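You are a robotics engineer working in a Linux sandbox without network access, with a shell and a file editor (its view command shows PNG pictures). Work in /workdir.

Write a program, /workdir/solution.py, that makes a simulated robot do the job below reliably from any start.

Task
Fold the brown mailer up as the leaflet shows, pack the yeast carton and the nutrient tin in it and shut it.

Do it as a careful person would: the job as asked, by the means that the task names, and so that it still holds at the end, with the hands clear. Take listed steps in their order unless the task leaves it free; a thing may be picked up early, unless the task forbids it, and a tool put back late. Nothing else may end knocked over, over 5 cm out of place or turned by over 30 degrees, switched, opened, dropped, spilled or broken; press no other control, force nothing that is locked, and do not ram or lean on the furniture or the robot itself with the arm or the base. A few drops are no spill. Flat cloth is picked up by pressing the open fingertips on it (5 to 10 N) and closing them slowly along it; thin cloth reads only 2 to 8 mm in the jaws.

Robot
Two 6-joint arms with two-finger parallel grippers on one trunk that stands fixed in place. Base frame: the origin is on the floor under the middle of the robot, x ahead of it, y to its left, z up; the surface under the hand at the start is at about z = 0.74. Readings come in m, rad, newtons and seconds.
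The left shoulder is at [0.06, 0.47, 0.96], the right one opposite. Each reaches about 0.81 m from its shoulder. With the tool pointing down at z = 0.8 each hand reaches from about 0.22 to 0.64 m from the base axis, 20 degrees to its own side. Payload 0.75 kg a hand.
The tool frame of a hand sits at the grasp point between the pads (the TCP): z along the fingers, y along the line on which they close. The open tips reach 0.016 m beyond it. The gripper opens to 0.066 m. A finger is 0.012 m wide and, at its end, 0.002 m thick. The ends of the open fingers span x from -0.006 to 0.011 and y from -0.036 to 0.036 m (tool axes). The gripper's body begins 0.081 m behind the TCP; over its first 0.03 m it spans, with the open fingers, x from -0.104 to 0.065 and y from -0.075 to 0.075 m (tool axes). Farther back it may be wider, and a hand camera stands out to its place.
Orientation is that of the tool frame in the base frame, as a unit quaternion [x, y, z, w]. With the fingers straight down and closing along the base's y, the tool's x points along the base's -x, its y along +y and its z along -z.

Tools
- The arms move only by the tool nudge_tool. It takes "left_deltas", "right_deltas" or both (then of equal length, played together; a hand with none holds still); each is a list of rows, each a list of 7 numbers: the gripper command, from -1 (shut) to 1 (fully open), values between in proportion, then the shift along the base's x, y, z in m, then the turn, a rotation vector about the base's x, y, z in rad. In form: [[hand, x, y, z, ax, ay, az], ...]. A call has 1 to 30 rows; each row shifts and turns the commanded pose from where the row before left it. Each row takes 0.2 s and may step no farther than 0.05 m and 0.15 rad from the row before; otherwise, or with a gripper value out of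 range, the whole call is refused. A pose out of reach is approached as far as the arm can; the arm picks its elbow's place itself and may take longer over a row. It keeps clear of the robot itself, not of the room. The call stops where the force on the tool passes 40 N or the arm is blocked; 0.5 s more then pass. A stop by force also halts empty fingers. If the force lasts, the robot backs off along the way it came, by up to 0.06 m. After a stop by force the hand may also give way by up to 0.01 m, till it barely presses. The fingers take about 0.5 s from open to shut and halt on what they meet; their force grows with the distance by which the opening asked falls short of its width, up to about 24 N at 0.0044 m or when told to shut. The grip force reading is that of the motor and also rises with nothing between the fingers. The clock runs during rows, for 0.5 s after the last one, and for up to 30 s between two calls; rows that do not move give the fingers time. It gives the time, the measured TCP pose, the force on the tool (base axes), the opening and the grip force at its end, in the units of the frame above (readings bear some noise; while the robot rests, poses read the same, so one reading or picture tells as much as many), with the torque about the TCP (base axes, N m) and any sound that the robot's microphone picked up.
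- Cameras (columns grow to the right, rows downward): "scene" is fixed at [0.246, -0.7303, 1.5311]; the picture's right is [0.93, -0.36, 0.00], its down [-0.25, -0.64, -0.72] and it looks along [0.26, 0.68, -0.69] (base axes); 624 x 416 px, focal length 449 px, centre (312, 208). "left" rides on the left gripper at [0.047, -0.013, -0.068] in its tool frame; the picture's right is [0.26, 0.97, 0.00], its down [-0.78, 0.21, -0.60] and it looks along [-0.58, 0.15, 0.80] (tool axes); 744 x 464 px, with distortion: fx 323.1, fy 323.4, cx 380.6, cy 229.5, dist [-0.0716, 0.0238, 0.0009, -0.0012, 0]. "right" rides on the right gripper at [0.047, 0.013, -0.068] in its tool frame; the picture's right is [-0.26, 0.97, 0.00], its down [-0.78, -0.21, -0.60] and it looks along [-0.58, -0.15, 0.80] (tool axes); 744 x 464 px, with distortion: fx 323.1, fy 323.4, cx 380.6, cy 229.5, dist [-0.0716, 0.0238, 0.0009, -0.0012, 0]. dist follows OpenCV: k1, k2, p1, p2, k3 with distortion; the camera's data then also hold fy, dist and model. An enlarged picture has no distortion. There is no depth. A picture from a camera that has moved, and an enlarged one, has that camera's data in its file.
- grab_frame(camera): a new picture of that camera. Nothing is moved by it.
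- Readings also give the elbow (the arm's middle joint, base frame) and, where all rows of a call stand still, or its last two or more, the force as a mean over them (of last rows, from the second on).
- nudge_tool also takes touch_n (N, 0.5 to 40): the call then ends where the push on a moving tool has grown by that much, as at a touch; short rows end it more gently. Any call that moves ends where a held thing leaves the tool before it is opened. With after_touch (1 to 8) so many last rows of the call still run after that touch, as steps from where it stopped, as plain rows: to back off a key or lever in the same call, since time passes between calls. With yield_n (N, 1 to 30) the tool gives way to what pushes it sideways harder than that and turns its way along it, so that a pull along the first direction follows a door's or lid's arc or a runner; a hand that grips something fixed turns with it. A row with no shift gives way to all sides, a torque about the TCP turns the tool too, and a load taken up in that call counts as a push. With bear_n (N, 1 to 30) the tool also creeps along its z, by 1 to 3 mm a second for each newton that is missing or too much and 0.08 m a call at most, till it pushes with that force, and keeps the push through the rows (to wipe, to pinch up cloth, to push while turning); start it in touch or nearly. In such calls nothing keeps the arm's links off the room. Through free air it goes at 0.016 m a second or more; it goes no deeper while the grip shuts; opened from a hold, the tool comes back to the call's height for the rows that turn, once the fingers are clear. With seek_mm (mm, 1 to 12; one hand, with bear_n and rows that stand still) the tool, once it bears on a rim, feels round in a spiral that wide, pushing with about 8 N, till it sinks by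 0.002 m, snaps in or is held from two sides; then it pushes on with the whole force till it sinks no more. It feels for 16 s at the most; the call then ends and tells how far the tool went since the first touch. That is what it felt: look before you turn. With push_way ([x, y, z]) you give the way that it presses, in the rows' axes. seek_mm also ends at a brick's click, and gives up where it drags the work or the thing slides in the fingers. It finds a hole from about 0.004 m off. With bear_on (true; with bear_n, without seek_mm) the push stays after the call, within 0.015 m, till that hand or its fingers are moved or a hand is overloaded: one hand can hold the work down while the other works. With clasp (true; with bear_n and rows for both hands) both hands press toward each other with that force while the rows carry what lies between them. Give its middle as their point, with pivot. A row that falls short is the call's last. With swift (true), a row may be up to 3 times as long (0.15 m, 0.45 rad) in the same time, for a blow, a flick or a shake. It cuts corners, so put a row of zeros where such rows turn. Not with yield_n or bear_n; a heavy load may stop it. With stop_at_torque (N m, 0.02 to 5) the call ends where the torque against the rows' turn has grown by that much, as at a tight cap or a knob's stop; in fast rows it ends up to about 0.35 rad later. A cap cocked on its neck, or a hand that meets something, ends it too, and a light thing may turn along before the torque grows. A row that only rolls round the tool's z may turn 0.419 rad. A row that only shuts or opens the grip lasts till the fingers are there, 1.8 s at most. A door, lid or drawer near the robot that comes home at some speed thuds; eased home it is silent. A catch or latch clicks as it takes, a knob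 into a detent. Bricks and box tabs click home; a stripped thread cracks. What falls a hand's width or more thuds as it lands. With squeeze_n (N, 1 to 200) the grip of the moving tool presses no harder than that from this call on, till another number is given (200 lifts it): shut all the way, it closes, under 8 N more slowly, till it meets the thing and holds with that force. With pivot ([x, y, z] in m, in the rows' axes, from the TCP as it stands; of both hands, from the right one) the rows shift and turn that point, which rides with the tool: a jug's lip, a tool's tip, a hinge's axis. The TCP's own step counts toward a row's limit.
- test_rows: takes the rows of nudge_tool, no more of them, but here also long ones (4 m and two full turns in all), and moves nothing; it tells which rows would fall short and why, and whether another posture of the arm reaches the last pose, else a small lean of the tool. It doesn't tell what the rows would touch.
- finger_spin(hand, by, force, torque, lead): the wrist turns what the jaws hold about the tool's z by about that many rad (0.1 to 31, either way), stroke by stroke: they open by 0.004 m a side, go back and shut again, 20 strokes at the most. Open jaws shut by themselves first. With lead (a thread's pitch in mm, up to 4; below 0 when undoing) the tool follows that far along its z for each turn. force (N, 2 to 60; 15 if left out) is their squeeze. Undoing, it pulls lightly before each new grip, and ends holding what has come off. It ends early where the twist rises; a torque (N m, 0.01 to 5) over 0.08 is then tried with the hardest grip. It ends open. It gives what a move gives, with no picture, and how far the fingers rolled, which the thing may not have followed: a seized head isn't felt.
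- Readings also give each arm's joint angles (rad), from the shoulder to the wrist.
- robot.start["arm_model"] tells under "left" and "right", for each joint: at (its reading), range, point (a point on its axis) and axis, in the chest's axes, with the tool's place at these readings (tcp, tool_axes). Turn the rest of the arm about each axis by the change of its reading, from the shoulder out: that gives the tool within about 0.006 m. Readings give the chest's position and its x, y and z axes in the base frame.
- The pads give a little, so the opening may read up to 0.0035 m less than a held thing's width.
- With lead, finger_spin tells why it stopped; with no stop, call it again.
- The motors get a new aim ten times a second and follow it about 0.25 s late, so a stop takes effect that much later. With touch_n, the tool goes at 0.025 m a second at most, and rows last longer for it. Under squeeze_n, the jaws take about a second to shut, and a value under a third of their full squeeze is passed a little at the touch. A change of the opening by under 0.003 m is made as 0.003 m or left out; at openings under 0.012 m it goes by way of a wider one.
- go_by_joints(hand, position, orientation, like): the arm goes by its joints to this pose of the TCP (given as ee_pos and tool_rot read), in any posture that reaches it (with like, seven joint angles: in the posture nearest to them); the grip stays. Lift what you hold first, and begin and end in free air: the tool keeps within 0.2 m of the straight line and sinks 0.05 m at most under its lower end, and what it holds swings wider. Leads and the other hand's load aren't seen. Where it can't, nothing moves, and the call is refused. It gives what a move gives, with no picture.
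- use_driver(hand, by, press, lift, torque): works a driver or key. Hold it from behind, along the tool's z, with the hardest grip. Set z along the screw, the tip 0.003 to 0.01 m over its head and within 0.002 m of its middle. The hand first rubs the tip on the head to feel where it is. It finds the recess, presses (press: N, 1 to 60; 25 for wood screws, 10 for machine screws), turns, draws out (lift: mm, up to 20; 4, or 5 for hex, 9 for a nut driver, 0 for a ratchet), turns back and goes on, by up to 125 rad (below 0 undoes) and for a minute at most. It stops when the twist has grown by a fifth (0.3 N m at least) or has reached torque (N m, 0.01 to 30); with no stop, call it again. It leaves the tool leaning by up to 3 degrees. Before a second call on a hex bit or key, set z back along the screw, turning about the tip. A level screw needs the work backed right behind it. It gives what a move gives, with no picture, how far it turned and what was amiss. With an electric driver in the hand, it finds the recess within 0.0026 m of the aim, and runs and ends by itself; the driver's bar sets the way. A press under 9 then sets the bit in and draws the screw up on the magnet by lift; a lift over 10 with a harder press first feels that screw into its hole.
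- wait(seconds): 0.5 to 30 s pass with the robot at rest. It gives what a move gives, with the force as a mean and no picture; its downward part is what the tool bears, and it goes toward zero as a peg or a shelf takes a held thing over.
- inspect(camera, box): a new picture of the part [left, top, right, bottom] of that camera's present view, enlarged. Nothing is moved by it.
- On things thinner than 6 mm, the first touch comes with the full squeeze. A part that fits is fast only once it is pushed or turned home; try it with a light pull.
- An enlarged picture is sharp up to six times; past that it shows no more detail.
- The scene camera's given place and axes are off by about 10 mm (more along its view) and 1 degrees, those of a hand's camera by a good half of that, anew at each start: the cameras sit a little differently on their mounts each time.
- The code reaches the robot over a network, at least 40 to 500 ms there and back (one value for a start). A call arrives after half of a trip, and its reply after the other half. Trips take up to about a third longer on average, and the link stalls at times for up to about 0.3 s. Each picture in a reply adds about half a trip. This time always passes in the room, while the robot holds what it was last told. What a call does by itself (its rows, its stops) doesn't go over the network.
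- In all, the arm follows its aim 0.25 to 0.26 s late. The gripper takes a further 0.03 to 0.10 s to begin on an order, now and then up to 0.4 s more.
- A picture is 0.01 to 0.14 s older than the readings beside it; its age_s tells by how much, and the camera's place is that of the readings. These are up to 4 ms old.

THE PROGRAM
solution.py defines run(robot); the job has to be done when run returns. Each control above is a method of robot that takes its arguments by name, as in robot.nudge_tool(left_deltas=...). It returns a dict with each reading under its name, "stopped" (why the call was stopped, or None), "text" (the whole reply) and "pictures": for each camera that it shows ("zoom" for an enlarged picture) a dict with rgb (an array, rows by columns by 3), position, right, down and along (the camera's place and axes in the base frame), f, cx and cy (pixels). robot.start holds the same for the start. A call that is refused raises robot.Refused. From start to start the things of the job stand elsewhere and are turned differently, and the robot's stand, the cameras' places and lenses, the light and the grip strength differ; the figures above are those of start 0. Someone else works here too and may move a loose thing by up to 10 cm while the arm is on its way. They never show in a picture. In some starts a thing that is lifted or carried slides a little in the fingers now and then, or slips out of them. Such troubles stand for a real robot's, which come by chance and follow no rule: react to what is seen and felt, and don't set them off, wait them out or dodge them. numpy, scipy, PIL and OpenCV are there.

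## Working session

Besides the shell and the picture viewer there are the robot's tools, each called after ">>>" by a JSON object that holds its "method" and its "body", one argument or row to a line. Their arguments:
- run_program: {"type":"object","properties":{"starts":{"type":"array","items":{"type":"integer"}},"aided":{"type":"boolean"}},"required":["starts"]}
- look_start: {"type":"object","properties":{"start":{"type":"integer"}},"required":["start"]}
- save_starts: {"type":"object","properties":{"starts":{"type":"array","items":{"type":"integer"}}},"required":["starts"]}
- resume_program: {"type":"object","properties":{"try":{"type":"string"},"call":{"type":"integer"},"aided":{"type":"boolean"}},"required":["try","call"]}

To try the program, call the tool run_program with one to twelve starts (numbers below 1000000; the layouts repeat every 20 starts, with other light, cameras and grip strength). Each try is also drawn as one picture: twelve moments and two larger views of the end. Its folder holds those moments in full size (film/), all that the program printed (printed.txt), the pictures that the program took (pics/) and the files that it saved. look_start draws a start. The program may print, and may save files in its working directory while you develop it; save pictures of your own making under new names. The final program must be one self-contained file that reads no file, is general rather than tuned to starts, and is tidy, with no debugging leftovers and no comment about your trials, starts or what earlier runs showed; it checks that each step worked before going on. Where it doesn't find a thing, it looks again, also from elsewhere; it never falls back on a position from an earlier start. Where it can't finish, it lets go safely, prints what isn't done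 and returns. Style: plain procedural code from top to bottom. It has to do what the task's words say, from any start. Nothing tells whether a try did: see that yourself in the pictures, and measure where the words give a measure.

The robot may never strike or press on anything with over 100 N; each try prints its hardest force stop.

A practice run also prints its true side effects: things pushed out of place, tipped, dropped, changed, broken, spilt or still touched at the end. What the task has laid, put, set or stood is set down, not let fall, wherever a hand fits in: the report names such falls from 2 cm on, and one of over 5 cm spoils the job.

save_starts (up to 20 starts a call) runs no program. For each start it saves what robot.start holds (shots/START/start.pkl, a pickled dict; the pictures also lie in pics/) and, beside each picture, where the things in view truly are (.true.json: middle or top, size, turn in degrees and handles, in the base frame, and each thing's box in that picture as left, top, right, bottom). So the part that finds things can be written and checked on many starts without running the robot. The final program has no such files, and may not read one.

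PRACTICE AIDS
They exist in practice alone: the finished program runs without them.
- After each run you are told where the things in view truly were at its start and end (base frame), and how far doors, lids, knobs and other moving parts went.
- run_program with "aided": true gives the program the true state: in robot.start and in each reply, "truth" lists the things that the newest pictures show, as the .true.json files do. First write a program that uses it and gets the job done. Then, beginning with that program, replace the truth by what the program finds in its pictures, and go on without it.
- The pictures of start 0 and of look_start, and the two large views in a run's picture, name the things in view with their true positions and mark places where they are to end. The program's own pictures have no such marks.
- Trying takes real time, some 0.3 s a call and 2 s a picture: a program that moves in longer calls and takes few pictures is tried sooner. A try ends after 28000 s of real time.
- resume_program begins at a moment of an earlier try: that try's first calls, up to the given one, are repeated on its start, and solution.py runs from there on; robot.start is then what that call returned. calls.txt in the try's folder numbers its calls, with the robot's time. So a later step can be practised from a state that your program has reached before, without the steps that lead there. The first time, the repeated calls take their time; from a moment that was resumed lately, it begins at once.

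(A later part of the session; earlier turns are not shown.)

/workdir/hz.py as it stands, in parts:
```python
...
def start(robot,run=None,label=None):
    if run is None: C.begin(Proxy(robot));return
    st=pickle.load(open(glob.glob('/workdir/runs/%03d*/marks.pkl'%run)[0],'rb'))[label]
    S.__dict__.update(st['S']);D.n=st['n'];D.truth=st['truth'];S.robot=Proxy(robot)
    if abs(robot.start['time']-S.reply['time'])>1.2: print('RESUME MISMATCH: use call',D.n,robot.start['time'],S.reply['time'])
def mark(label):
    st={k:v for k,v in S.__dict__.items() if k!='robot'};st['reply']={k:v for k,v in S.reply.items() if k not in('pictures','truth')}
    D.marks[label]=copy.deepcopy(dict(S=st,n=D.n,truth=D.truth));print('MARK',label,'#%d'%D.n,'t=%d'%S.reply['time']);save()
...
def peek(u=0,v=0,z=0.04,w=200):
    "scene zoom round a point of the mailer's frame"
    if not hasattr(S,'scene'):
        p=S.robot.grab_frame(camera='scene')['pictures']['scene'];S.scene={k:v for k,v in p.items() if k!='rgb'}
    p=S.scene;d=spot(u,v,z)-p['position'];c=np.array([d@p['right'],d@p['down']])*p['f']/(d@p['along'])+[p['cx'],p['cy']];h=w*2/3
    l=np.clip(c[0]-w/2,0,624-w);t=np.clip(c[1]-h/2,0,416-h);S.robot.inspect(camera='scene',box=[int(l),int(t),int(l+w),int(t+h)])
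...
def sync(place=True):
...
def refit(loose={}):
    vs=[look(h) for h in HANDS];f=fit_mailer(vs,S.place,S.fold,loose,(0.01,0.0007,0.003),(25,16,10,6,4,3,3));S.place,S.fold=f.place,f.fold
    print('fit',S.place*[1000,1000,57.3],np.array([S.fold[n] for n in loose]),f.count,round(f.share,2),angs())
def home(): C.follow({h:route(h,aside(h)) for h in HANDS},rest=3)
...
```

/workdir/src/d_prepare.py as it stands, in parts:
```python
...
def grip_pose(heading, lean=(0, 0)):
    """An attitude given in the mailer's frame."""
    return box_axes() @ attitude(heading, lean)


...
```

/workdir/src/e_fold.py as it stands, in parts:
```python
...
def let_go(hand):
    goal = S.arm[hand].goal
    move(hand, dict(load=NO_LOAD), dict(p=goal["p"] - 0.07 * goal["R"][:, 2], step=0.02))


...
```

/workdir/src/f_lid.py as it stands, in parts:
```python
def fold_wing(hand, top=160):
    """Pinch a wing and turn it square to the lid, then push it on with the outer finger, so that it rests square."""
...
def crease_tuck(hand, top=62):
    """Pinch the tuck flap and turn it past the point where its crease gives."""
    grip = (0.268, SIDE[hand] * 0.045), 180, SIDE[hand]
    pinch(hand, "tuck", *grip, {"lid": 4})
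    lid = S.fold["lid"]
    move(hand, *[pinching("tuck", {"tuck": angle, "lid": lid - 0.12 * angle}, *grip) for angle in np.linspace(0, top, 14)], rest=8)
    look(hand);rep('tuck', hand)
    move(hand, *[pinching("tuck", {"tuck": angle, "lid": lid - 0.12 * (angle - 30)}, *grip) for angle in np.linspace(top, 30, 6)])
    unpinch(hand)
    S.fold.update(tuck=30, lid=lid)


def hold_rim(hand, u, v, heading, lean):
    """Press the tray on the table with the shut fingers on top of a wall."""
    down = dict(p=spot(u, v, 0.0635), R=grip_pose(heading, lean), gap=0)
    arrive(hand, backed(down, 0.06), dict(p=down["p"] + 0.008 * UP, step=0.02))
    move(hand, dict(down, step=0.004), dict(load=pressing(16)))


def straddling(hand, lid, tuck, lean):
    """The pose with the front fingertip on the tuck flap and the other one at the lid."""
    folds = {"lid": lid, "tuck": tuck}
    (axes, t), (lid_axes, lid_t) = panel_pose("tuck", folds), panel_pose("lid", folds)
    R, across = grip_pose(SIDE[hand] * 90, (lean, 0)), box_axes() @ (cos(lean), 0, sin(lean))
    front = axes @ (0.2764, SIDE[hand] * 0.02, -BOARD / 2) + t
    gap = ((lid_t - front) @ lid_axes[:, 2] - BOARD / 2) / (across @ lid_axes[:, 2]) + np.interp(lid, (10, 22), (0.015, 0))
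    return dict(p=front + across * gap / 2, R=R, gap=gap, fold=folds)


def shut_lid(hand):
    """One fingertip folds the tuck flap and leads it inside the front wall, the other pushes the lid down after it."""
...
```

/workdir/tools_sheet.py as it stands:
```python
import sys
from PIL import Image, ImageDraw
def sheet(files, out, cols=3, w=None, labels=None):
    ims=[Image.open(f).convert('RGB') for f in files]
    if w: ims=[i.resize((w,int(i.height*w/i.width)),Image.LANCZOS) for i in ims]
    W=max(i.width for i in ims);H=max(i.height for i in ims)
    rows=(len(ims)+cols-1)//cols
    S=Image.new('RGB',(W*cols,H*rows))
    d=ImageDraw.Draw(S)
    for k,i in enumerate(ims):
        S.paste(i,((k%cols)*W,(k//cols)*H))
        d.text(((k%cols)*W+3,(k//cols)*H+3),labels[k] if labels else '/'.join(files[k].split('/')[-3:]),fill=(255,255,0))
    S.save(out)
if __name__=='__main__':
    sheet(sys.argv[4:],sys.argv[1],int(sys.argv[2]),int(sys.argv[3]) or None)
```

```bash
cd /workdir && cat chk.py flt.sh sv.py lg.py
```

```text
"""offline clearance checker: run steps against a kinematic fake robot"""
from hz import *
from scipy.spatial import cKDTree
def boxpts(x,y,z,d=0.008):
    g=np.stack(np.meshgrid(*[np.linspace(a,b,int(abs(b-a)/d)+2) for a,b in (x,y,z)],indexing='ij'),-1)
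    m=np.ones(g.shape[:3],bool);m[1:-1,1:-1,1:-1]=0;return g[m]
def fingers(gap):
    o=[]
    for s in (1,-1):
        o.append(np.array([(a*(0.006+0.33*min(b,.07)),s*(gap/2+c*(0.0025+0.31*min(b,.07))),-b) for b in np.arange(0,0.097,0.003) for a in np.linspace(-1,1,5) for c in (0,1)]))
    return o
BODY=np.vstack([boxpts((-.018,.018),(-.075,.075),(-.097,-.125)),boxpts((-.04,.04),(-.04,.04),(-.1,-.25)),boxpts((0,.065),(-.03,.03),(-.085,-.135)),boxpts((-.104,0),(-.025,.025),(-.11,-.16))])
GRID=np.stack(np.meshgrid(np.arange(-.125,.3,.003),np.arange(-.225,.225,.003),0,indexing='ij'),-1).reshape(-1,3);GP=panel_at(GRID);GRID,GP=GRID[GP>=0],GP[GP>=0]
W={}
def plane(a,b,t):
    a,b,t=(np.array(x) for x in (a,b,t));g=np.linspace(0,1,60);return cKDTree((a+g[:,None,None]*(b-a)+g[None,:,None]*(t-a)).reshape(-1,3))
LEAF={'leaf7':plane((.404,-.205,.74),(.542,-.6,.74),(.542,-.157,.996)),'leaf3':plane((.477,-.11,.74),(.553,-.51,.74),(.617,-.083,1.007))}
def note(k,v,info):
    if k not in W or v<W[k][0]: W[k]=(v,info)
def check(hand,pt):
    a=S.arm[hand];p,R=pt['p'],pt['R'];h=hand[0]
    if pt.get('fold'): S.fold.update(pt['fold']);shown=pt['fold'];pt['fold']=None
    else: shown=None
    if pt.get('place') is not None: S.place=pt['place'];pt['place']=None
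    info=' '.join('%.0f'%v for v in (shown or {}).values()) or str((local(p)*1000).round().astype(int))
    body=BODY@R.T+p;fs=[f@R.T+p for f in fingers(pt['gap'])];allp=np.vstack([body]+fs)
    note(h+' body/table',body[:,2].min()-TABLE,info)
    note(h+' keepout',np.maximum(allp[:,0]-.172,allp[:,2]-.85).min(),info)
    for k,t in LEAF.items():
        d=t.query(allp[::3],distance_upper_bound=.05)[0];note(h+' '+k,d.min(),info+str((((allp[::3][d.argmin()]-p)@R)*1000).round().astype(int))+str((local(p)*1000).round().astype(int)))
    lim=np.minimum(a.q-a.limits[:,0],a.limits[:,1]-a.q);lim[2]=a.q[2]-0.35;lim[4]=min(lim[4],abs(a.q[4])-0.1);j=lim.argmin();note(h+' joint',lim[j],'j%d '%j+info)
    Rs,ts=panel_poses(S.place,S.fold);card=np.einsum('nij,nj->ni',Rs[GP],GRID)+ts[GP];T=cKDTree(card)
    far=np.vstack([body]+[f[len(f)//6:] for f in fs])
    d,i=T.query(far,distance_upper_bound=0.03)
    for n in set(GP[i[np.isfinite(d)]]):
        m=np.isfinite(d);dd=d[m][GP[i[m]]==n].min()
        if dd<0.012 and (card[GP==n][:,2].max()>TABLE+0.01): note(h+' '+NAMES[n],dd,info)
    o=S.arm[OTHER[hand]].goal;ob=np.vstack([BODY]+fingers(o['gap']))@o['R'].T+o['p']
    note('hands',cKDTree(ob[::2]).query(allp[::3])[0].min(),h+' '+info)
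def fake_follow(routes,rest=0,**k):
    for i in range(max(map(len,routes.values()))):
        for hand,pts in routes.items():
            if i<len(pts):
                S.arm[hand].turned=np.zeros(6,bool)
                old=copy.copy(S.arm[hand])
                try:
                    C.rows_for(hand,[pts[i]])
                    if S.arm[hand].q[2]<0.05 or np.abs(S.arm[hand].q-old.q).max()>1.2: raise Unfinished()
                except Unfinished: note(hand[0]+' REACH',-1,str(local(pts[i]['p'])*1000)+str(pts[i].get('fold')));S.arm[hand]=old;old.goal=pts[i];continue
                check(hand,pts[i])
    return ''
def fake_post(hand,p,R,wrist=1):
    a=S.arm[hand];q=inverse(a,p,R,np.array([0.8,0.3,1.4,0,1,0]))
    if q[4]*wrist<0: q[3:]=q[3]+np.pi,-q[4],q[5]+np.pi
    a.q=a.stuck=(q+np.pi)%(2*np.pi)-np.pi;a.told=(p,R);a.goal=dict(a.goal,p=p,R=R)
def fake_arrive(hand,*stops,within=0):
    for pt in route(hand,*stops,step=0.004):
        if pt.get('fold'): S.fold.update(pt['fold'])
        Rs,ts=panel_poses(S.place,S.fold);card=np.einsum('nij,nj->ni',Rs[GP],GRID)+ts[GP]
        d,i=cKDTree(card).query(np.vstack(fingers(pt['gap']))@pt['R'].T+pt['p']);k=d.argmin()
        if d[k]<0.006: note(hand[0]+' AIR '+NAMES[GP[i[k]]],d[k]-BOARD/2,str((local(pt['p'])*1000).round().astype(int)))
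    C.move(hand,*stops)
def report(tag):
    LIM={'body/table':.025,'keepout':.025,'joint':.25,'hands':.03,'leaf7':.03,'leaf3':.03}
    t='; '.join('%s %d @%s'%(k,v*1000,i) for k,(v,i) in W.items() if v<LIM.get(k[2:],LIM.get(k,.012)));W.clear()
    if t: print(tag,'|',t)
def fake(place,fold={},run=19,label='cal'):
    st=pickle.load(open(glob.glob('/workdir/runs/%03d*/marks.pkl'%run)[0],'rb'))[label];S.__dict__.update(st['S']);D.fake=1
    for a in S.arm.values(): a.offset=a.offset*0
    S.place=S.place if place is None else np.array(place,float);S.fold.update(fold);C.follow=fake_follow;C.arrive=fake_arrive;C.take_post=fake_post
    C.angs=lambda:'';S.reply=dict(S.reply,left_finger_gap=.05,right_finger_gap=.05)
    for f in ('settle','rep','peek','look','mark','glance','print','toe_past'): setattr(C,f,lambda *a,**k:0)
    fake_follow({h:route(h,aside(h)) for h in HANDS});W.clear()

if __name__=='__main__':
    import hz
    hz.start=lambda robot,run=19,label='cal':fake(None,{},run,label)
    hz.refit=hz.sync=hz.peek=hz.rep=hz.look=hz.glance=lambda *a,**k:1
    hz.mark=hz.tell=report
    hz.follow=fake_follow;hz.take_post=fake_post;hz.arrive=fake_arrive;hz.settle=lambda *a,**k:0
    for k in ('hold','lever','pry','sweep','twist','push','slide_blank','roll','raise_side','pry_side','hold_back','hold_front','fold_wing','crease_tuck','hold_rim','shut_lid','carry'):
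        if hasattr(C,k):
            def wrap(f,k):
                def g(*a,**kw):
                    report('  before') if W else 0;r=f(*a,**kw);report(k+' '+' '.join(x for x in a if isinstance(x,str)));return r
                return g
            setattr(C,k,wrap(getattr(C,k),k));setattr(hz,k,getattr(C,k))
    import solution;solution.run(None)
#!/bin/bash
sed -E 's/[lr] (left|right) (outer|inner|top|front ear|back ear) [0-9]+ @[^;]*;? ?//g' | grep -v '| *$'
"sv.py RUN n1 n2 ... : sheet of the views taken at these call numbers (o = overlay)"
from hz import *
run=int(sys.argv[1]);ov='o' in sys.argv;want=[int(a) for a in sys.argv[2:] if a.isdigit()]
cols=int([a[1:] for a in sys.argv if a[0]=='c' and a[1:].isdigit()][0]) if any(a[0]=='c' and a[1:].isdigit() for a in sys.argv) else 2
ims=[]
for n,v,T,seen in load_views(run):
    if n in want:
        im=overlay(v) if ov else v.rgb[...,::-1].astype('u1').copy()
        cv2.putText(im,'%d %s'%(n,v.camera),(8,24),0,0.8,(0,255,255),2);ims.append(im)
sheet(ims,cols,1480//cols if cols>1 else 744)
import sys;from hz import *
run,a,b=map(int,sys.argv[1:4]);hs=[h for h in HANDS if len(sys.argv)<5 or h[0] in sys.argv[4]]
d=glob.glob('runs/%03d*'%run)[0];st=list(pickle.load(open(d+'/marks.pkl','rb')).values())[-1];S.__dict__.update(st['S'])
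for n,A,r in pickle.load(open(d+'/log.pkl','rb')):
    if a<=n<=b:
        S.reply=r
        for h in hs:
            g=A[h]['goal'];p,R=true_pose(h)
            print(n,h[0],'goal',(local(g['p'])*1000).round().astype(int),'err',(p-g['p'])@box_axes()*1000,np.degrees(turn_between(g['R'],R)@box_axes()),'dq',((motors(h)-A[h]['q'])*1000).round().astype(int),'q',motors(h),'F',np.round(r[h+'_force']).astype(int),'g%.0f/%.0f'%(r[h+'_finger_gap']*1000,r[h+'_finger_force']))
```

View /workdir/start0/pics/000_scene.png

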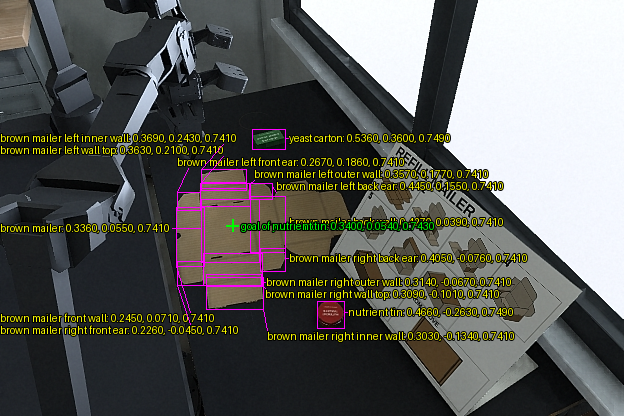

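```bash
cd /workdir && ls v pics runs | head -120; ls runs/048_start0; python3 chk.py | ./flt.sh
```

```text
pics:

runs:
002_start6
003_start15
004_start15
005_start15
006_start15
007_start8
008_start8
009_start8
010_start8
011_start8
012_start8
013_start8
014_start8
015_start8
016_start8
017_start15
017_start9
018_start11
019_start11
020_start11
021_start11
022_start11
023_start0
024_start0
025_start0
026_start0
027_start0
028_start0
029_start0
030_start0
031_start0
032_start0
033_start0
034_start0
035_start0
036_start0
037_start0
038_start0
039_start0
040_start0
041_start0
042_start0
043_start0
044_start0
045_start0
046_start0
047_start0
048_start0

v:
rect.png
s1.png
calls.txt
film
film.png
log.pkl
marks.pkl
pics
printed.txt
solution.py
views.pkl
fold_wing right | hands 8 @r 160 -3; r right wing 0 @37
fold_wing left | hands 19 @r [-62 -50  64]; l left wing 0 @56
crease_tuck left | l joint -684 @j5 62 4; hands 16 @l 62 4; l tuck 0 @[ 44  45 207]
hold_rim right | r tuck 10 @[  0 -91  72]
shut_lid left | l joint 66 @j5 71 106; l tuck 1 @8 30; r tuck 0 @[  0 -91  64]; r lid 8 @[  0 -91  64]; l lid 7 @23 93; r right wing 10 @[  0 -91  64]
```

View /workdir/runs/048_start0/film.png

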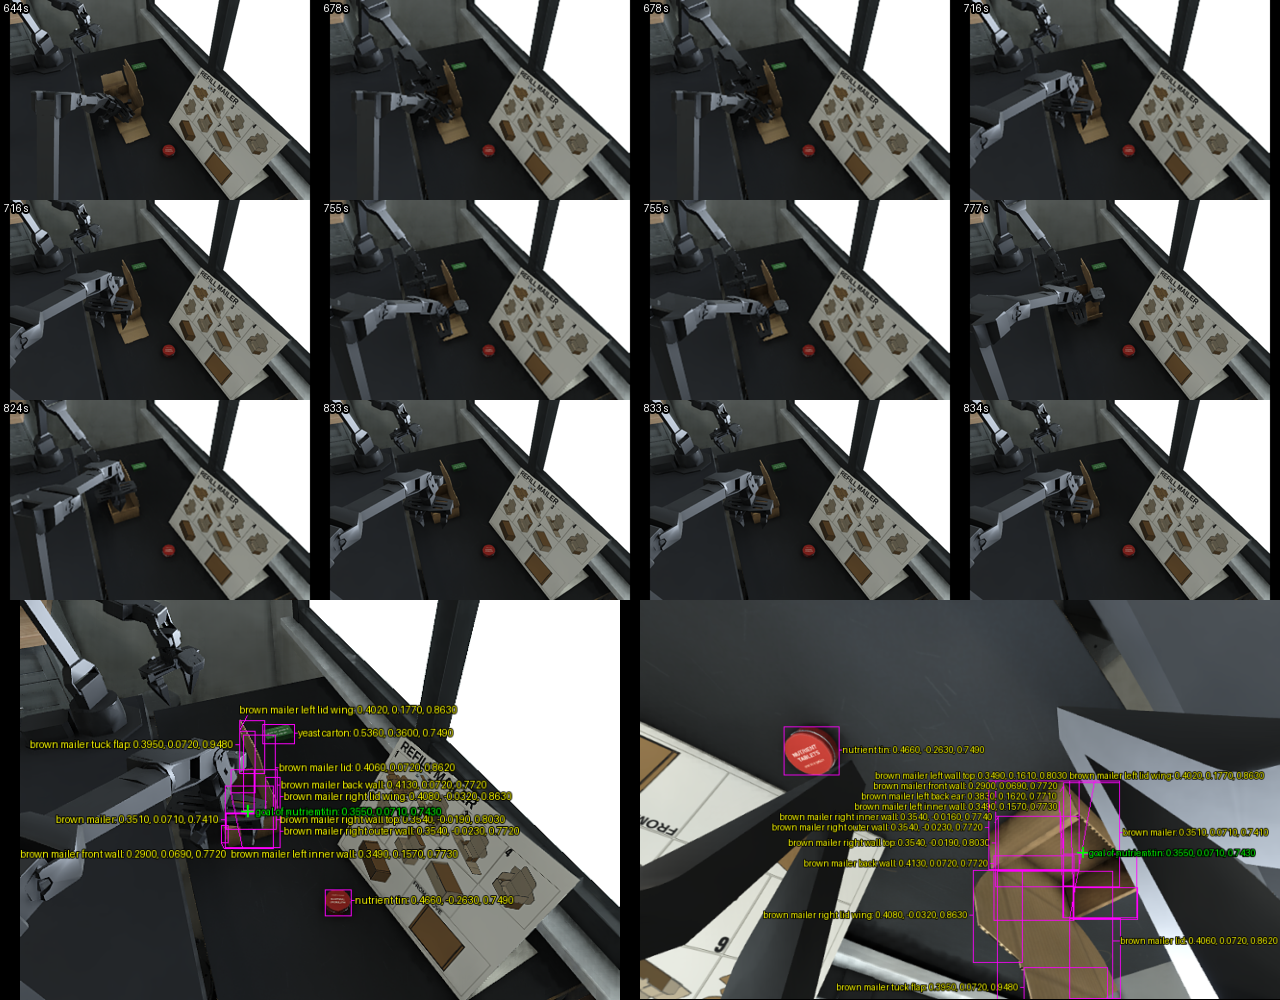

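```bash
cd /workdir && ls shots | head -30; ls runs/002_start6/pics runs/003_start15/pics | head -40; python3 -c "
import json
t=json.load(open('shots/0/pics/000_scene.true.json')) if __import__('os').path.exists('shots/0/pics/000_scene.true.json') else None
print(json.dumps(t)[:3000])"
```

```text
0
1
10
11
12
13
14
15
16
17
18
19
2
3
4
5
6
7
8
9
runs/002_start6/pics:
000_left.json
000_left.png
000_right.json
000_right.png
000_scene.json
000_scene.png
001_zoom.json
001_zoom.png
002_zoom.json
002_zoom.png
003_zoom.json
003_zoom.png
004_zoom.json
004_zoom.png
005_zoom.json
005_zoom.png
006_zoom.json
006_zoom.png
007_zoom.json
007_zoom.png
008_zoom.json
008_zoom.png
009_zoom.json
009_zoom.png
010_zoom.json
010_zoom.png
011_zoom.json
011_zoom.png

runs/003_start15/pics:
000_left.json
000_left.png
000_right.json
000_right.png
000_scene.json
000_scene.png
019_right.json
019_right.png
020_left.json
{"time_s": 0.0, "things": [{"name": "brown mailer", "centre": [0.336, 0.055, 0.741], "size": [0.186, 0.123, 0.003], "yaw": -100.0, "tilt": 0, "foot_top_z": [0.74, 0.743], "box": [201, 199, 259, 262]}, {"name": "yeast carton", "centre": [0.536, 0.36, 0.749], "size": [0.085, 0.05, 0.018], "yaw": -179.0, "tilt": 0, "foot_top_z": [0.74, 0.758], "box": [252, 129, 285, 149]}, {"name": "brown mailer inside", "top": [0.34, 0.054, 0.743], "size": [0.142, 0.096], "yaw": -100.0}, {"name": "nutrient tin", "centre": [0.466, -0.263, 0.749], "size": [0.052, 0.052, 0.019], "yaw": 156.0, "tilt": 0, "foot_top_z": [0.74, 0.759], "box": [317, 301, 344, 328]}, {"name": "brown mailer left outer wall", "centre": [0.357, 0.177, 0.741], "moves": "turns", "axis": [0.99, -0.17, 0.0], "pivot": [0.352, 0.147, 0.741], "now": 0.0, "shut_open": [90.0, 0.0], "box": [200, 183, 250, 206]}, {"name": "brown mailer left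 front ear", "centre": [0.267, 0.186, 0.741], "handles": [[0.274, 0.207, 0.741]], "moves": "turns", "axis": [0.99, -0.17, 0.0], "pivot": [0.26, 0.159, 0.741], "now": -0.0, "shut_open": [90.0, 0.0], "box": [177, 192, 200, 210]}, {"name": "brown mailer left wall top", "centre": [0.363, 0.21, 0.741], "moves": "turns", "axis": [0.99, -0.17, 0.0], "pivot": [0.362, 0.207, 0.741], "now": 0.0, "shut_open": [90.0, 0.0], "box": [201, 182, 246, 190]}, {"name": "brown mailer left inner wall", "centre": [0.369, 0.243, 0.741], "handles": [[0.373, 0.265, 0.741]], "moves": "turns", "axis": [0.99, -0.17, 0.0], "pivot": [0.364, 0.213, 0.741], "now": 0.0, "shut_open": [90.0, 0.0], "box": [201, 169, 246, 188]}, {"name": "brown mailer front wall", "centre": [0.245, 0.071, 0.741], "moves": "turns", "axis": [0.17, 0.99, 0.0], "pivot": [0.275, 0.065, 0.741], "now": 0.0, "shut_open": [90.0, 0.0], "box": [176, 207, 204, 266]}, {"name": "brown mailer left back ear", "centre": [0.445, 0.155, 0.741], "handles": [[0.445, 0.177, 0.741]], "moves": "turns", "axis": [0.99, -0.17, 0.0], "pivot": [0.443, 0.127, 0.741], "now": 0.0, "shut_open": [90.0, 0.0], "box": [249, 183, 272, 199]}, {"name": "brown mailer right outer wall", "centre": [0.314, -0.067, 0.741], "moves": "turns", "axis": [-0.99, 0.17, 0.0], "pivot": [0.32, -0.037, 0.741], "now": 0.0, "shut_open": [90.0, 0.0], "box": [203, 253, 262, 285]}, {"name": "brown mailer right front ear", "centre": [0.226, -0.045, 0.741], "handles": [[0.226, -0.068, 0.741]], "moves": "turns", "axis": [-0.99, 0.17, 0.0], "pivot": [0.229, -0.018, 0.741], "now": -0.0, "shut_open": [90.0, 0.0], "box": [177, 261, 203, 285]}, {"name": "brown mailer right wall top", "centre": [0.309, -0.101, 0.741], "moves": "turns", "axis": [-0.99, 0.17, 0.0], "pivot": [0.309, -0.097, 0.741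], "now": 0.0, "shut_open": [90.0, 0.0], "box": [206, 274, 261, 286]}, {"name": "brown mailer right inner wall", "centre": [0.303, -0.134, 0.741], "handles": [[0.299, -0.155, 0.741]], "moves": "turns", "axis": [-0.99, 0.17, 0.0], "pivot": [0.308, -0.104, 0.741], "now": 0.0, "shut_open": [90.0, 0.0], "bo
```

```bash
cd /workdir && ls runs/002_start6/pics/*zoom.png | wc -l && python3 tools_sheet.py v/s1.png 4 380 runs/002_start6/pics/*zoom.png
```

```text
11
```

View /workdir/v/s1.png

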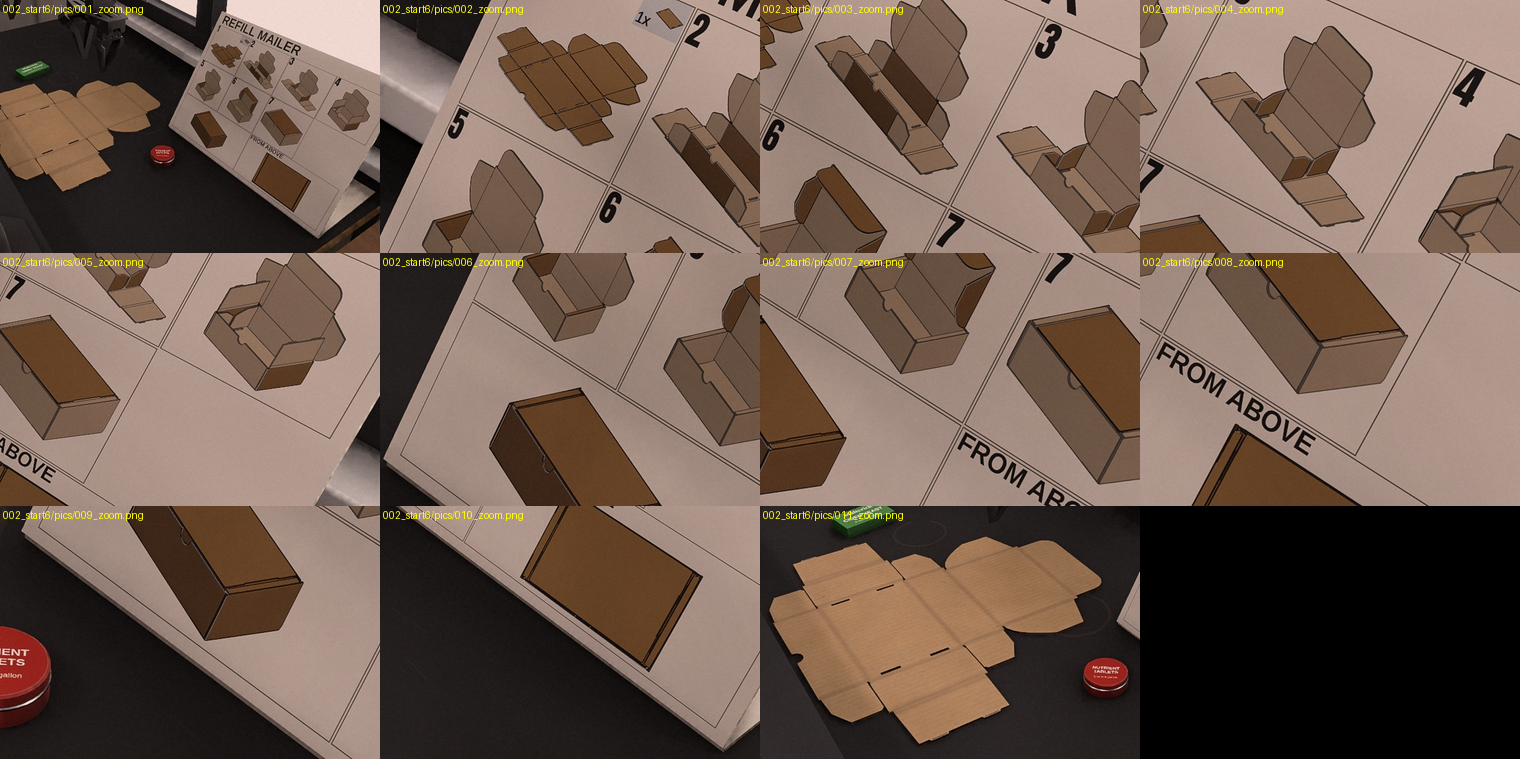

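```bash
cd /workdir && python3 - <<'E'
import re
s=open('src/f_lid.py').read()
s=s.replace("grip = (0.268, SIDE[hand] * 0.045), 180, SIDE[hand]","grip = (0.268, SIDE[hand] * 0.045), 180, -SIDE[hand]")
s=s.replace("grip_pose(SIDE[hand] * 90, (lean, 0))","grip_pose(-SIDE[hand] * 90, (lean, 0))")
open('src/f_lid.py','w').write(s)
E
cat > solution.py <<'E'
import sys,re; sys.path.insert(0,'/workdir')
from hz import *
W={'lid':4}
@guarded
def run(robot):
    start(robot,48,'tray')
    refit(W)
    hold_rim('left',-0.04,0.091,0,(0,-40));fold_wing('right');let_go('left');home();sync(0);mark('right')
    hold_rim('right',-0.04,-0.091,0,(0,48));fold_wing('left');sync(0);mark('left')
    crease_tuck('left');sync(0);mark('tuck')
    shut_lid('left');let_go('right');home();sync(0);peek(0,0,0.04,160);mark('shut')
E
python3 chk.py | ./flt.sh
```

```text
fold_wing right | r right wing 0 @37
fold_wing left | l left wing 0 @56
crease_tuck left | l tuck 0 @[ 44  45 207]
shut_lid left | hands 28 @r [-40 -91  64]; l tuck 1 @8 30; l lid 7 @23 93
```

>>> {"method": "resume_program", "body": {
  "try": "048_start0",
  "call": 440,
  "aided": true
}}

```text
start 0: the program ran to its end; ended at 964 s after 71 calls; force stops 0; side effects: none; picture: runs/049_start0/film.png
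truly, at the start (base frame, m): brown mailer middle [0.336, 0.055, 0.741], turned -100.0 degrees; yeast carton middle [0.536, 0.36, 0.749], turned -179.0 degrees; brown mailer inside top [0.34, 0.054, 0.743], turned -100.0 degrees; nutrient tin middle [0.466, -0.263, 0.749], turned 156.0 degrees; brown mailer left outer wall middle [0.357, 0.177, 0.741], turned to 0.0 degrees (shut 90.0, open 0.0); brown mailer left front ear middle [0.267, 0.186, 0.741], turned to -0.0 degrees (shut 90.0, open 0.0); brown mailer left wall top middle [0.363, 0.21, 0.741], turned to 0.0 degrees (shut 90.0, open 0.0); brown mailer left inner wall middle [0.369, 0.243, 0.741], turned to 0.0 degrees (shut 90.0, open 0.0); brown mailer front wall middle [0.245, 0.071, 0.741], turned to 0.0 degrees (shut 90.0, open 0.0); brown mailer left back ear middle [0.445, 0.155, 0.741], turned to 0.0 degrees (shut 90.0, open 0.0); brown mailer right outer wall middle [0.314, -0.067, 0.741], turned to 0.0 degrees (shut 90.0, open 0.0); brown mailer right front ear middle [0.226, -0.045, 0.741], turned to -0.0 degrees (shut 90.0, open 0.0); brown mailer right wall top middle [0.309, -0.101, 0.741], turned to 0.0 degrees (shut 90.0, open 0.0); brown mailer right inner wall middle [0.303, -0.134, 0.741], turned to 0.0 degrees (shut 90.0, open 0.0); brown mailer back wall middle [0.427, 0.039, 0.741], turned to -0.0 degrees (shut 90.0, open 0.0); brown mailer right back ear middle [0.405, -0.076, 0.741], turned to 0.0 degrees (shut 90.0, open 0.0)
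truly, at the end (base frame, m): brown mailer middle [0.399, 0.08, 0.741], turned -88.0 degrees; yeast carton middle [0.536, 0.36, 0.749], turned -179.0 degrees; brown mailer inside top [0.403, 0.08, 0.743], turned -88.0 degrees; nutrient tin middle [0.466, -0.263, 0.749], turned 156.0 degrees; brown mailer left lid wing middle [0.427, 0.176, 0.86], turned to 54.8 degrees (shut 90.0, open 0.0); brown mailer left wall top middle [0.395, 0.17, 0.802], turned to 91.1 degrees (shut 90.0, open 0.0); brown mailer left outer wall middle [0.395, 0.173, 0.772], turned to 89.6 degrees (shut 90.0, open 0.0); brown mailer left inner wall middle [0.395, 0.166, 0.772], turned to 88.3 degrees (shut 90.0, open 0.0); brown mailer right lid wing middle [0.429, -0.002, 0.859], turned to 88.6 degrees (shut 90.0, open 0.0); brown mailer right wall top middle [0.402, -0.011, 0.803], turned to 81.2 degrees (shut 90.0, open 0.0); brown mailer left back ear middle [0.429, 0.171, 0.77], turned to 89.6 degrees (shut 90.0, open 0.0); brown mailer tuck flap middle [0.429, 0.081, 0.946], turned to 11.4 degrees (shut 90.0, open 0.0); brown mailer right outer wall middle [0.402, -0.014, 0.772], turned to 89.6 degrees (shut 90.0, open 0.0); brown mailer right inner wall middle [0.402, -0.007, 0.774], turned to 98.1 degrees (shut 90.0, open 0.0); brown mailer lid middle [0.449, 0.081, 0.862], turned to 8.7 degrees (shut 90.0, open 0.0); brown mailer front wall middle [0.337, 0.077, 0.772], turned to 89.7 degrees (shut 90.0, open 0.0)
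truly, parts that move: brown mailer left outer wall turns from 90 (shut) to 0 (open) degrees: 0 at the start, 0 to 90 on the way, 89.6 at the end; brown mailer left front ear turns from 90 (shut) to 0 (open) degrees: -0 at the start, -0 to -0 on the way, -0 at the end; brown mailer left wall top turns from 90 (shut) to 0 (open) degrees: 0 at the start, 0 to 91.1 on the way, 91.1 at the end; brown mailer left inner wall turns from 90 (shut) to 0 (open) degrees: 0 at the start, 0 to 90 on the way, 88.3 at the end; brown mailer front wall turns from 90 (shut) to 0 (open) degrees: 0 at the start, 0 to 89.8 on the way, 89.7 at the end; brown mailer left back ear turns from 90 (shut) to 0 (open) degrees: 0 at the start, 0 to 89.6 on the way, 89.6 at the end; brown mailer right outer wall turns from 90 (shut) to 0 (open) degrees: 0 at the start, 0 to 90.4 on the way, 89.6 at the end; brown mailer right front ear turns from 90 (shut) to 0 (open) degrees: -0 at the start, -0 to 90 on the way, 89.5 at the end
fit [354.7  73.3   1.9] [6.6] 221 0.77 Lid=8 lbe=90 liw=90 low=90 lwt=89 rbe=90 riw=98 row=90 rwt=81 @351,71,2
glance [-2.9 -0.3  1.4] [6.8] 75 0.54 B=89 F=90 Lid=8 lbe=90 liw=90 low=90 lwt=89 rbe=90 rwt=81 @351,71,2
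twisted #455 r[ 17 -80 129]g2/24 F=90 Lid=6 liw=90 low=90 lwt=89 rbe=90 riw=98 rlw=90 row=90 rwt=81 @351,70,1
pushed #458 r[ 46 -29 133]g40/1 B=88 F=90 Lid=2 liw=90 low=90 lwt=89 rbe=90 riw=98 rlw=154 rwt=81 @352,71,2 tilt1
sync #463 B=89 F=90 Lid=7 lbe=90 lfe=90 liw=90 low=90 lwt=89 rbe=90 rfe=90 riw=98 rlw=89 row=90 rwt=81 @351,74,2 unseen ['F', 'lfe', 'lbe', 'rfe']
MARK right #463 t=875
glance [-1.9  4.6 -1.4] [5.5] 83 0.61 B=89 F=90 Lid=7 lwt=89 rbe=90 rfe=90 riw=98 rlw=89 row=90 rwt=81 @351,74,2
twisted #476 l[ 20 81 129]g3/4 B=90 Lid=8 liw=90 llw=85 low=90 lwt=89 rbe=90 riw=98 rlw=89 row=90 rwt=81 @360,70,7
pushed #479 l[ 52 30 133]g41/1 B=91 Lid=12 liw=90 llw=97 low=90 lwt=89 riw=98 rlw=89 row=90 rwt=81 @378,56,-9 tilt3
sync #482 B=91 F=90 Lid=9 lbe=90 lfe=90 liw=90 llw=55 low=90 lwt=89 rbe=90 rfe=90 riw=98 rlw=89 row=90 rwt=81 @344,69,7 unseen ['lfe', 'lbe', 'rfe', 'rbe']
MARK left #482 t=910
glance [-5.6 -7.   2.2] [9.4] 26 0.3 B=91 F=90 Lid=9 liw=90 llw=55 rbe=90 rfe=90 riw=98 rlw=89 row=90 rwt=81 @344,69,7
tuck #488 l[ 33 44 195]g5/6 B=91 F=90 Lid=22 Tk=26 liw=90 llw=55 lwt=89 rfe=90 riw=98 rlw=89 row=90 rwt=81 @404,75,1 tilt6
sync #492 B=91 F=90 Lid=9 Tk=11 lbe=90 lfe=90 liw=88 llw=55 low=90 lwt=91 rbe=90 rfe=90 riw=98 rlw=89 row=90 rwt=81 @399,80,2 unseen ['lfe', 'lbe', 'low', 'rbe']
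MARK tuck #492 t=930
lid #497 l[ -1 19 153]g40/0 F=90 Lid=9 Tk=11 liw=88 llw=55 low=90 lwt=91 rfe=90 riw=98 rlw=89 row=90 rwt=81 @399,80,2
lid #500 l[-29 17 90]g49/0 F=90 Lid=9 Tk=11 lbe=90 liw=88 llw=55 low=90 lwt=91 riw=98 rlw=89 row=90 rwt=81 @399,80,2
lid #503 l[-31 17 75]g52/0 B=91 F=90 Lid=9 lbe=90 liw=88 llw=55 low=90 lwt=91 riw=98 rlw=89 row=90 rwt=81 @399,80,2
shut #506 l[-56 21 45]g66/0 B=91 F=90 Lid=9 Tk=11 lbe=90 liw=88 llw=55 lwt=91 riw=98 rlw=89 row=90 rwt=81 @399,80,2
sync #510 B=91 F=90 Lid=9 Tk=11 lbe=90 lfe=90 liw=88 llw=55 low=90 lwt=91 rbe=90 rfe=90 riw=98 rlw=89 row=90 rwt=81 @399,80,2 unseen ['lfe', 'low', 'rfe', 'rbe']
MARK shut #511 t=963
```

```bash
cd /workdir && python3 lg.py 49 443 480 | cut -c1-200 | awk '($1<450 && $2=="l") || ($1>=455 && $1<=459) || ($1>=464 && $1<=469 && $2=="r") || $1>=475'; python3 sv.py 49 441 455 458 476 479 488 c3
```

```text
443 l goal [-40  85  72] err [-0.7 -1.3  0.4] [ 0.1 -0.1 -0.5] dq [  4   0  -5 -14   1  10] q [ 0.6  0.3  2.3  1.4  0.6 -0.6] F [-6  6  4] g11/0
444 l goal [-40  85  72] err [ 0.7  0.2 -0.4] [ 0.1 -0.2  0. ] dq [ 1  0 -1  0 -4 -2] q [ 0.6  0.3  2.3  1.5  0.6 -0.6] F [ 2 -2  5] g0/5
445 l goal [-40  85  63] err [ 0.2  0.5 -0.2] [-0.2  0.2  0.6] dq [-2  0  4 17  0 -8] q [ 0.6  0.3  2.3  1.5  0.6 -0.7] F [-2  1 24] g0/5
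446 l goal [-40  85  63] err [ 0.2  0.5 -0.2] [-0.3  0.2  0.7] dq [-2  0  5 19  0 -9] q [ 0.6  0.3  2.3  1.5  0.6 -0.7] F [-2  0 25] g0/5
447 l goal [-40  85  63] err [ 0.2  0.6 -0.2] [-0.3  0.3  0.6] dq [-3  1  4 16  2 -5] q [ 0.6  0.3  2.3  1.5  0.6 -0.7] F [-2  0 25] g0/5
449 l goal [-40  85  63] err [ 0.2  0.5 -0.2] [-0.3  0.4  0.8] dq [-3  1  4 17  1 -5] q [ 0.6  0.3  2.3  1.5  0.6 -0.7] F [-2  0 24] g0/5
456 l goal [-40  85  63] err [ 0.4  0.7 -0.3] [-0.1  0.4  0.8] dq [-2  0  3 12 -1  1] q [ 0.6  0.3  2.3  1.5  0.6 -0.7] F [-2  1 26] g0/5
456 r goal [ 23 -66 129] err [-0.8 -3.1  0.1] [-0.5  0.5 -0.4] dq [-2 -3  1  8 12 -5] q [ 1.2  0.7  1.2 -0.6  1.1  1.4] F [ -6 -18   1] g41/1
457 l goal [-40  85  63] err [ 0.6  0.9 -0.3] [-0.1  0.5  1. ] dq [-2  0  4 13 -2  3] q [ 0.6  0.3  2.3  1.5  0.6 -0.7] F [-2  1 26] g0/5
457 r goal [ 52 -32 134] err [-3.3 -0.5 -1.2] [-0.3  0.7 -0.4] dq [ 2  4 -7 10 16  1] q [ 1.2  0.9  0.8 -0.6  1.3  1.3] F [-11 -23  -1] g40/1
459 l goal [-40  85  63] err [ 0.6  0.9 -0.3] [-0.1  0.5  1. ] dq [-2  0  4 13 -2  3] q [ 0.6  0.3  2.3  1.5  0.6 -0.7] F [-3  1 25] g0/5
459 r goal [ 24 -77 129] err [-1.9  0.9 -6.4] [-0.3  0.7 -0.4] dq [  1  16 -12  11   8   1] q [ 1.2  0.7  1.2 -0.6  1.1  1.5] F [ 8 19 -4] g40/0
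464 r goal [-36 -97  72] err [1.8 0.7 3.2] [ 0.2 -0.2 -0.1] dq [-1 -5 -4 -8 -1 10] q [ 0.8  0.5  1.9  1.5  0.6 -0.5] F [-5 -8  5] g0/17
465 r goal [-36 -97  72] err [0.5 0.7 1.1] [ 0.2 -0.1 -0.2] dq [ 1 -2  1 11 -3 -7] q [ 0.8  0.5  1.9  1.5  0.6 -0.5] F [1 0 5] g0/17
466 r goal [-36 -97  72] err [-1.4  0.3 -0.2] [ 0.2  0.2 -0.1] dq [  2   0   4  14   2 -10] q [ 0.8  0.5  1.9  1.5  0.6 -0.5] F [2 1 3] g0/17
467 r goal [-36 -97  72] err [-1.9 -0.9 -1.7] [-0.2  0.6  0.1] dq [-1  2  1 -8  6 11] q [ 0.8  0.5  1.9  1.5  0.6 -0.5] F [-6 -4  4] g0/16
468 r goal [-36 -97  72] err [ 0.5 -0.2 -1. ] [-0.1  0.  -0. ] dq [-1  3 -2 -3 -1  2] q [ 0.8  0.5  1.9  1.5  0.6 -0.5] F [ 0 -1 -5] g0/16
469 r goal [-36 -97  63] err [ -2.2  -9.6 -29.3] [-3.2  1.  -0.2] dq [ -2  53  -1 -15 -22   1] q [ 0.8  0.6  1.9  1.5  0.5 -0.5] F [1 1 4] g0/16
475 l goal [ 21  81 130] err [-0.7  0.3 -1.1] [-0.4  0.2  0.2] dq [-2 -1  4  5 -7  3] q [ 1.   0.3  1.9 -0.6  0.8  1.5] F [-6 11  1] g3/4
475 r goal [-36 -97  63] err [ -2.5 -10.  -30.8] [-3.3  1.  -0.3] dq [ -1  56   0 -10 -24  -2] q [ 0.8  0.6  1.9  1.5  0.5 -0.5] F [2 0 4] g0/17
477 l goal [ 21  62 130] err [-0.8  2.9 -1.7] [-0.3  0.5  0.4] dq [-6 -4 10 10 -7 -1] q [ 1.   0.3  1.9 -0.6  0.8  1.5] F [-6 11  0] g41/1
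477 r goal [-36 -97  63] err [ -2.6 -10.  -30.8] [-3.3  1.  -0.3] dq [ -1  55   1 -10 -24  -2] q [ 0.8  0.6  1.9  1.5  0.5 -0.5] F [1 1 5] g0/17
478 l goal [ 51  29 134] err [ 0.8  1.6 -1.4] [-0.1  0.4  0.4] dq [-6  1  1  8 -1 -1] q [ 1.   0.4  1.7 -0.5  0.9  1.4] F [-8 13  1] g41/1
478 r goal [-36 -97  63] err [ -2.7 -10.2 -31.1] [-3.4  1.2 -0.4] dq [ -1  56   1 -11 -23   1] q [ 0.8  0.6  1.9  1.5  0.5 -0.5] F [1 0 4] g0/17
480 l goal [ 22  73 130] err [ 0.1 -0.3 -1.5] [-0.9  0.4  0.8] dq [ -5   1   1  11 -10   9] q [ 1.   0.3  1.9 -0.6  0.8  1.5] F [  7 -12  -2] g40/0
480 r goal [-36 -97  63] err [ -2.7 -10.2 -31.1] [-3.4  1.2 -0.4] dq [ -1  56   1 -11 -23   1] q [ 0.8  0.6  1.9  1.5  0.5 -0.5] F [1 0 4] g0/17
```

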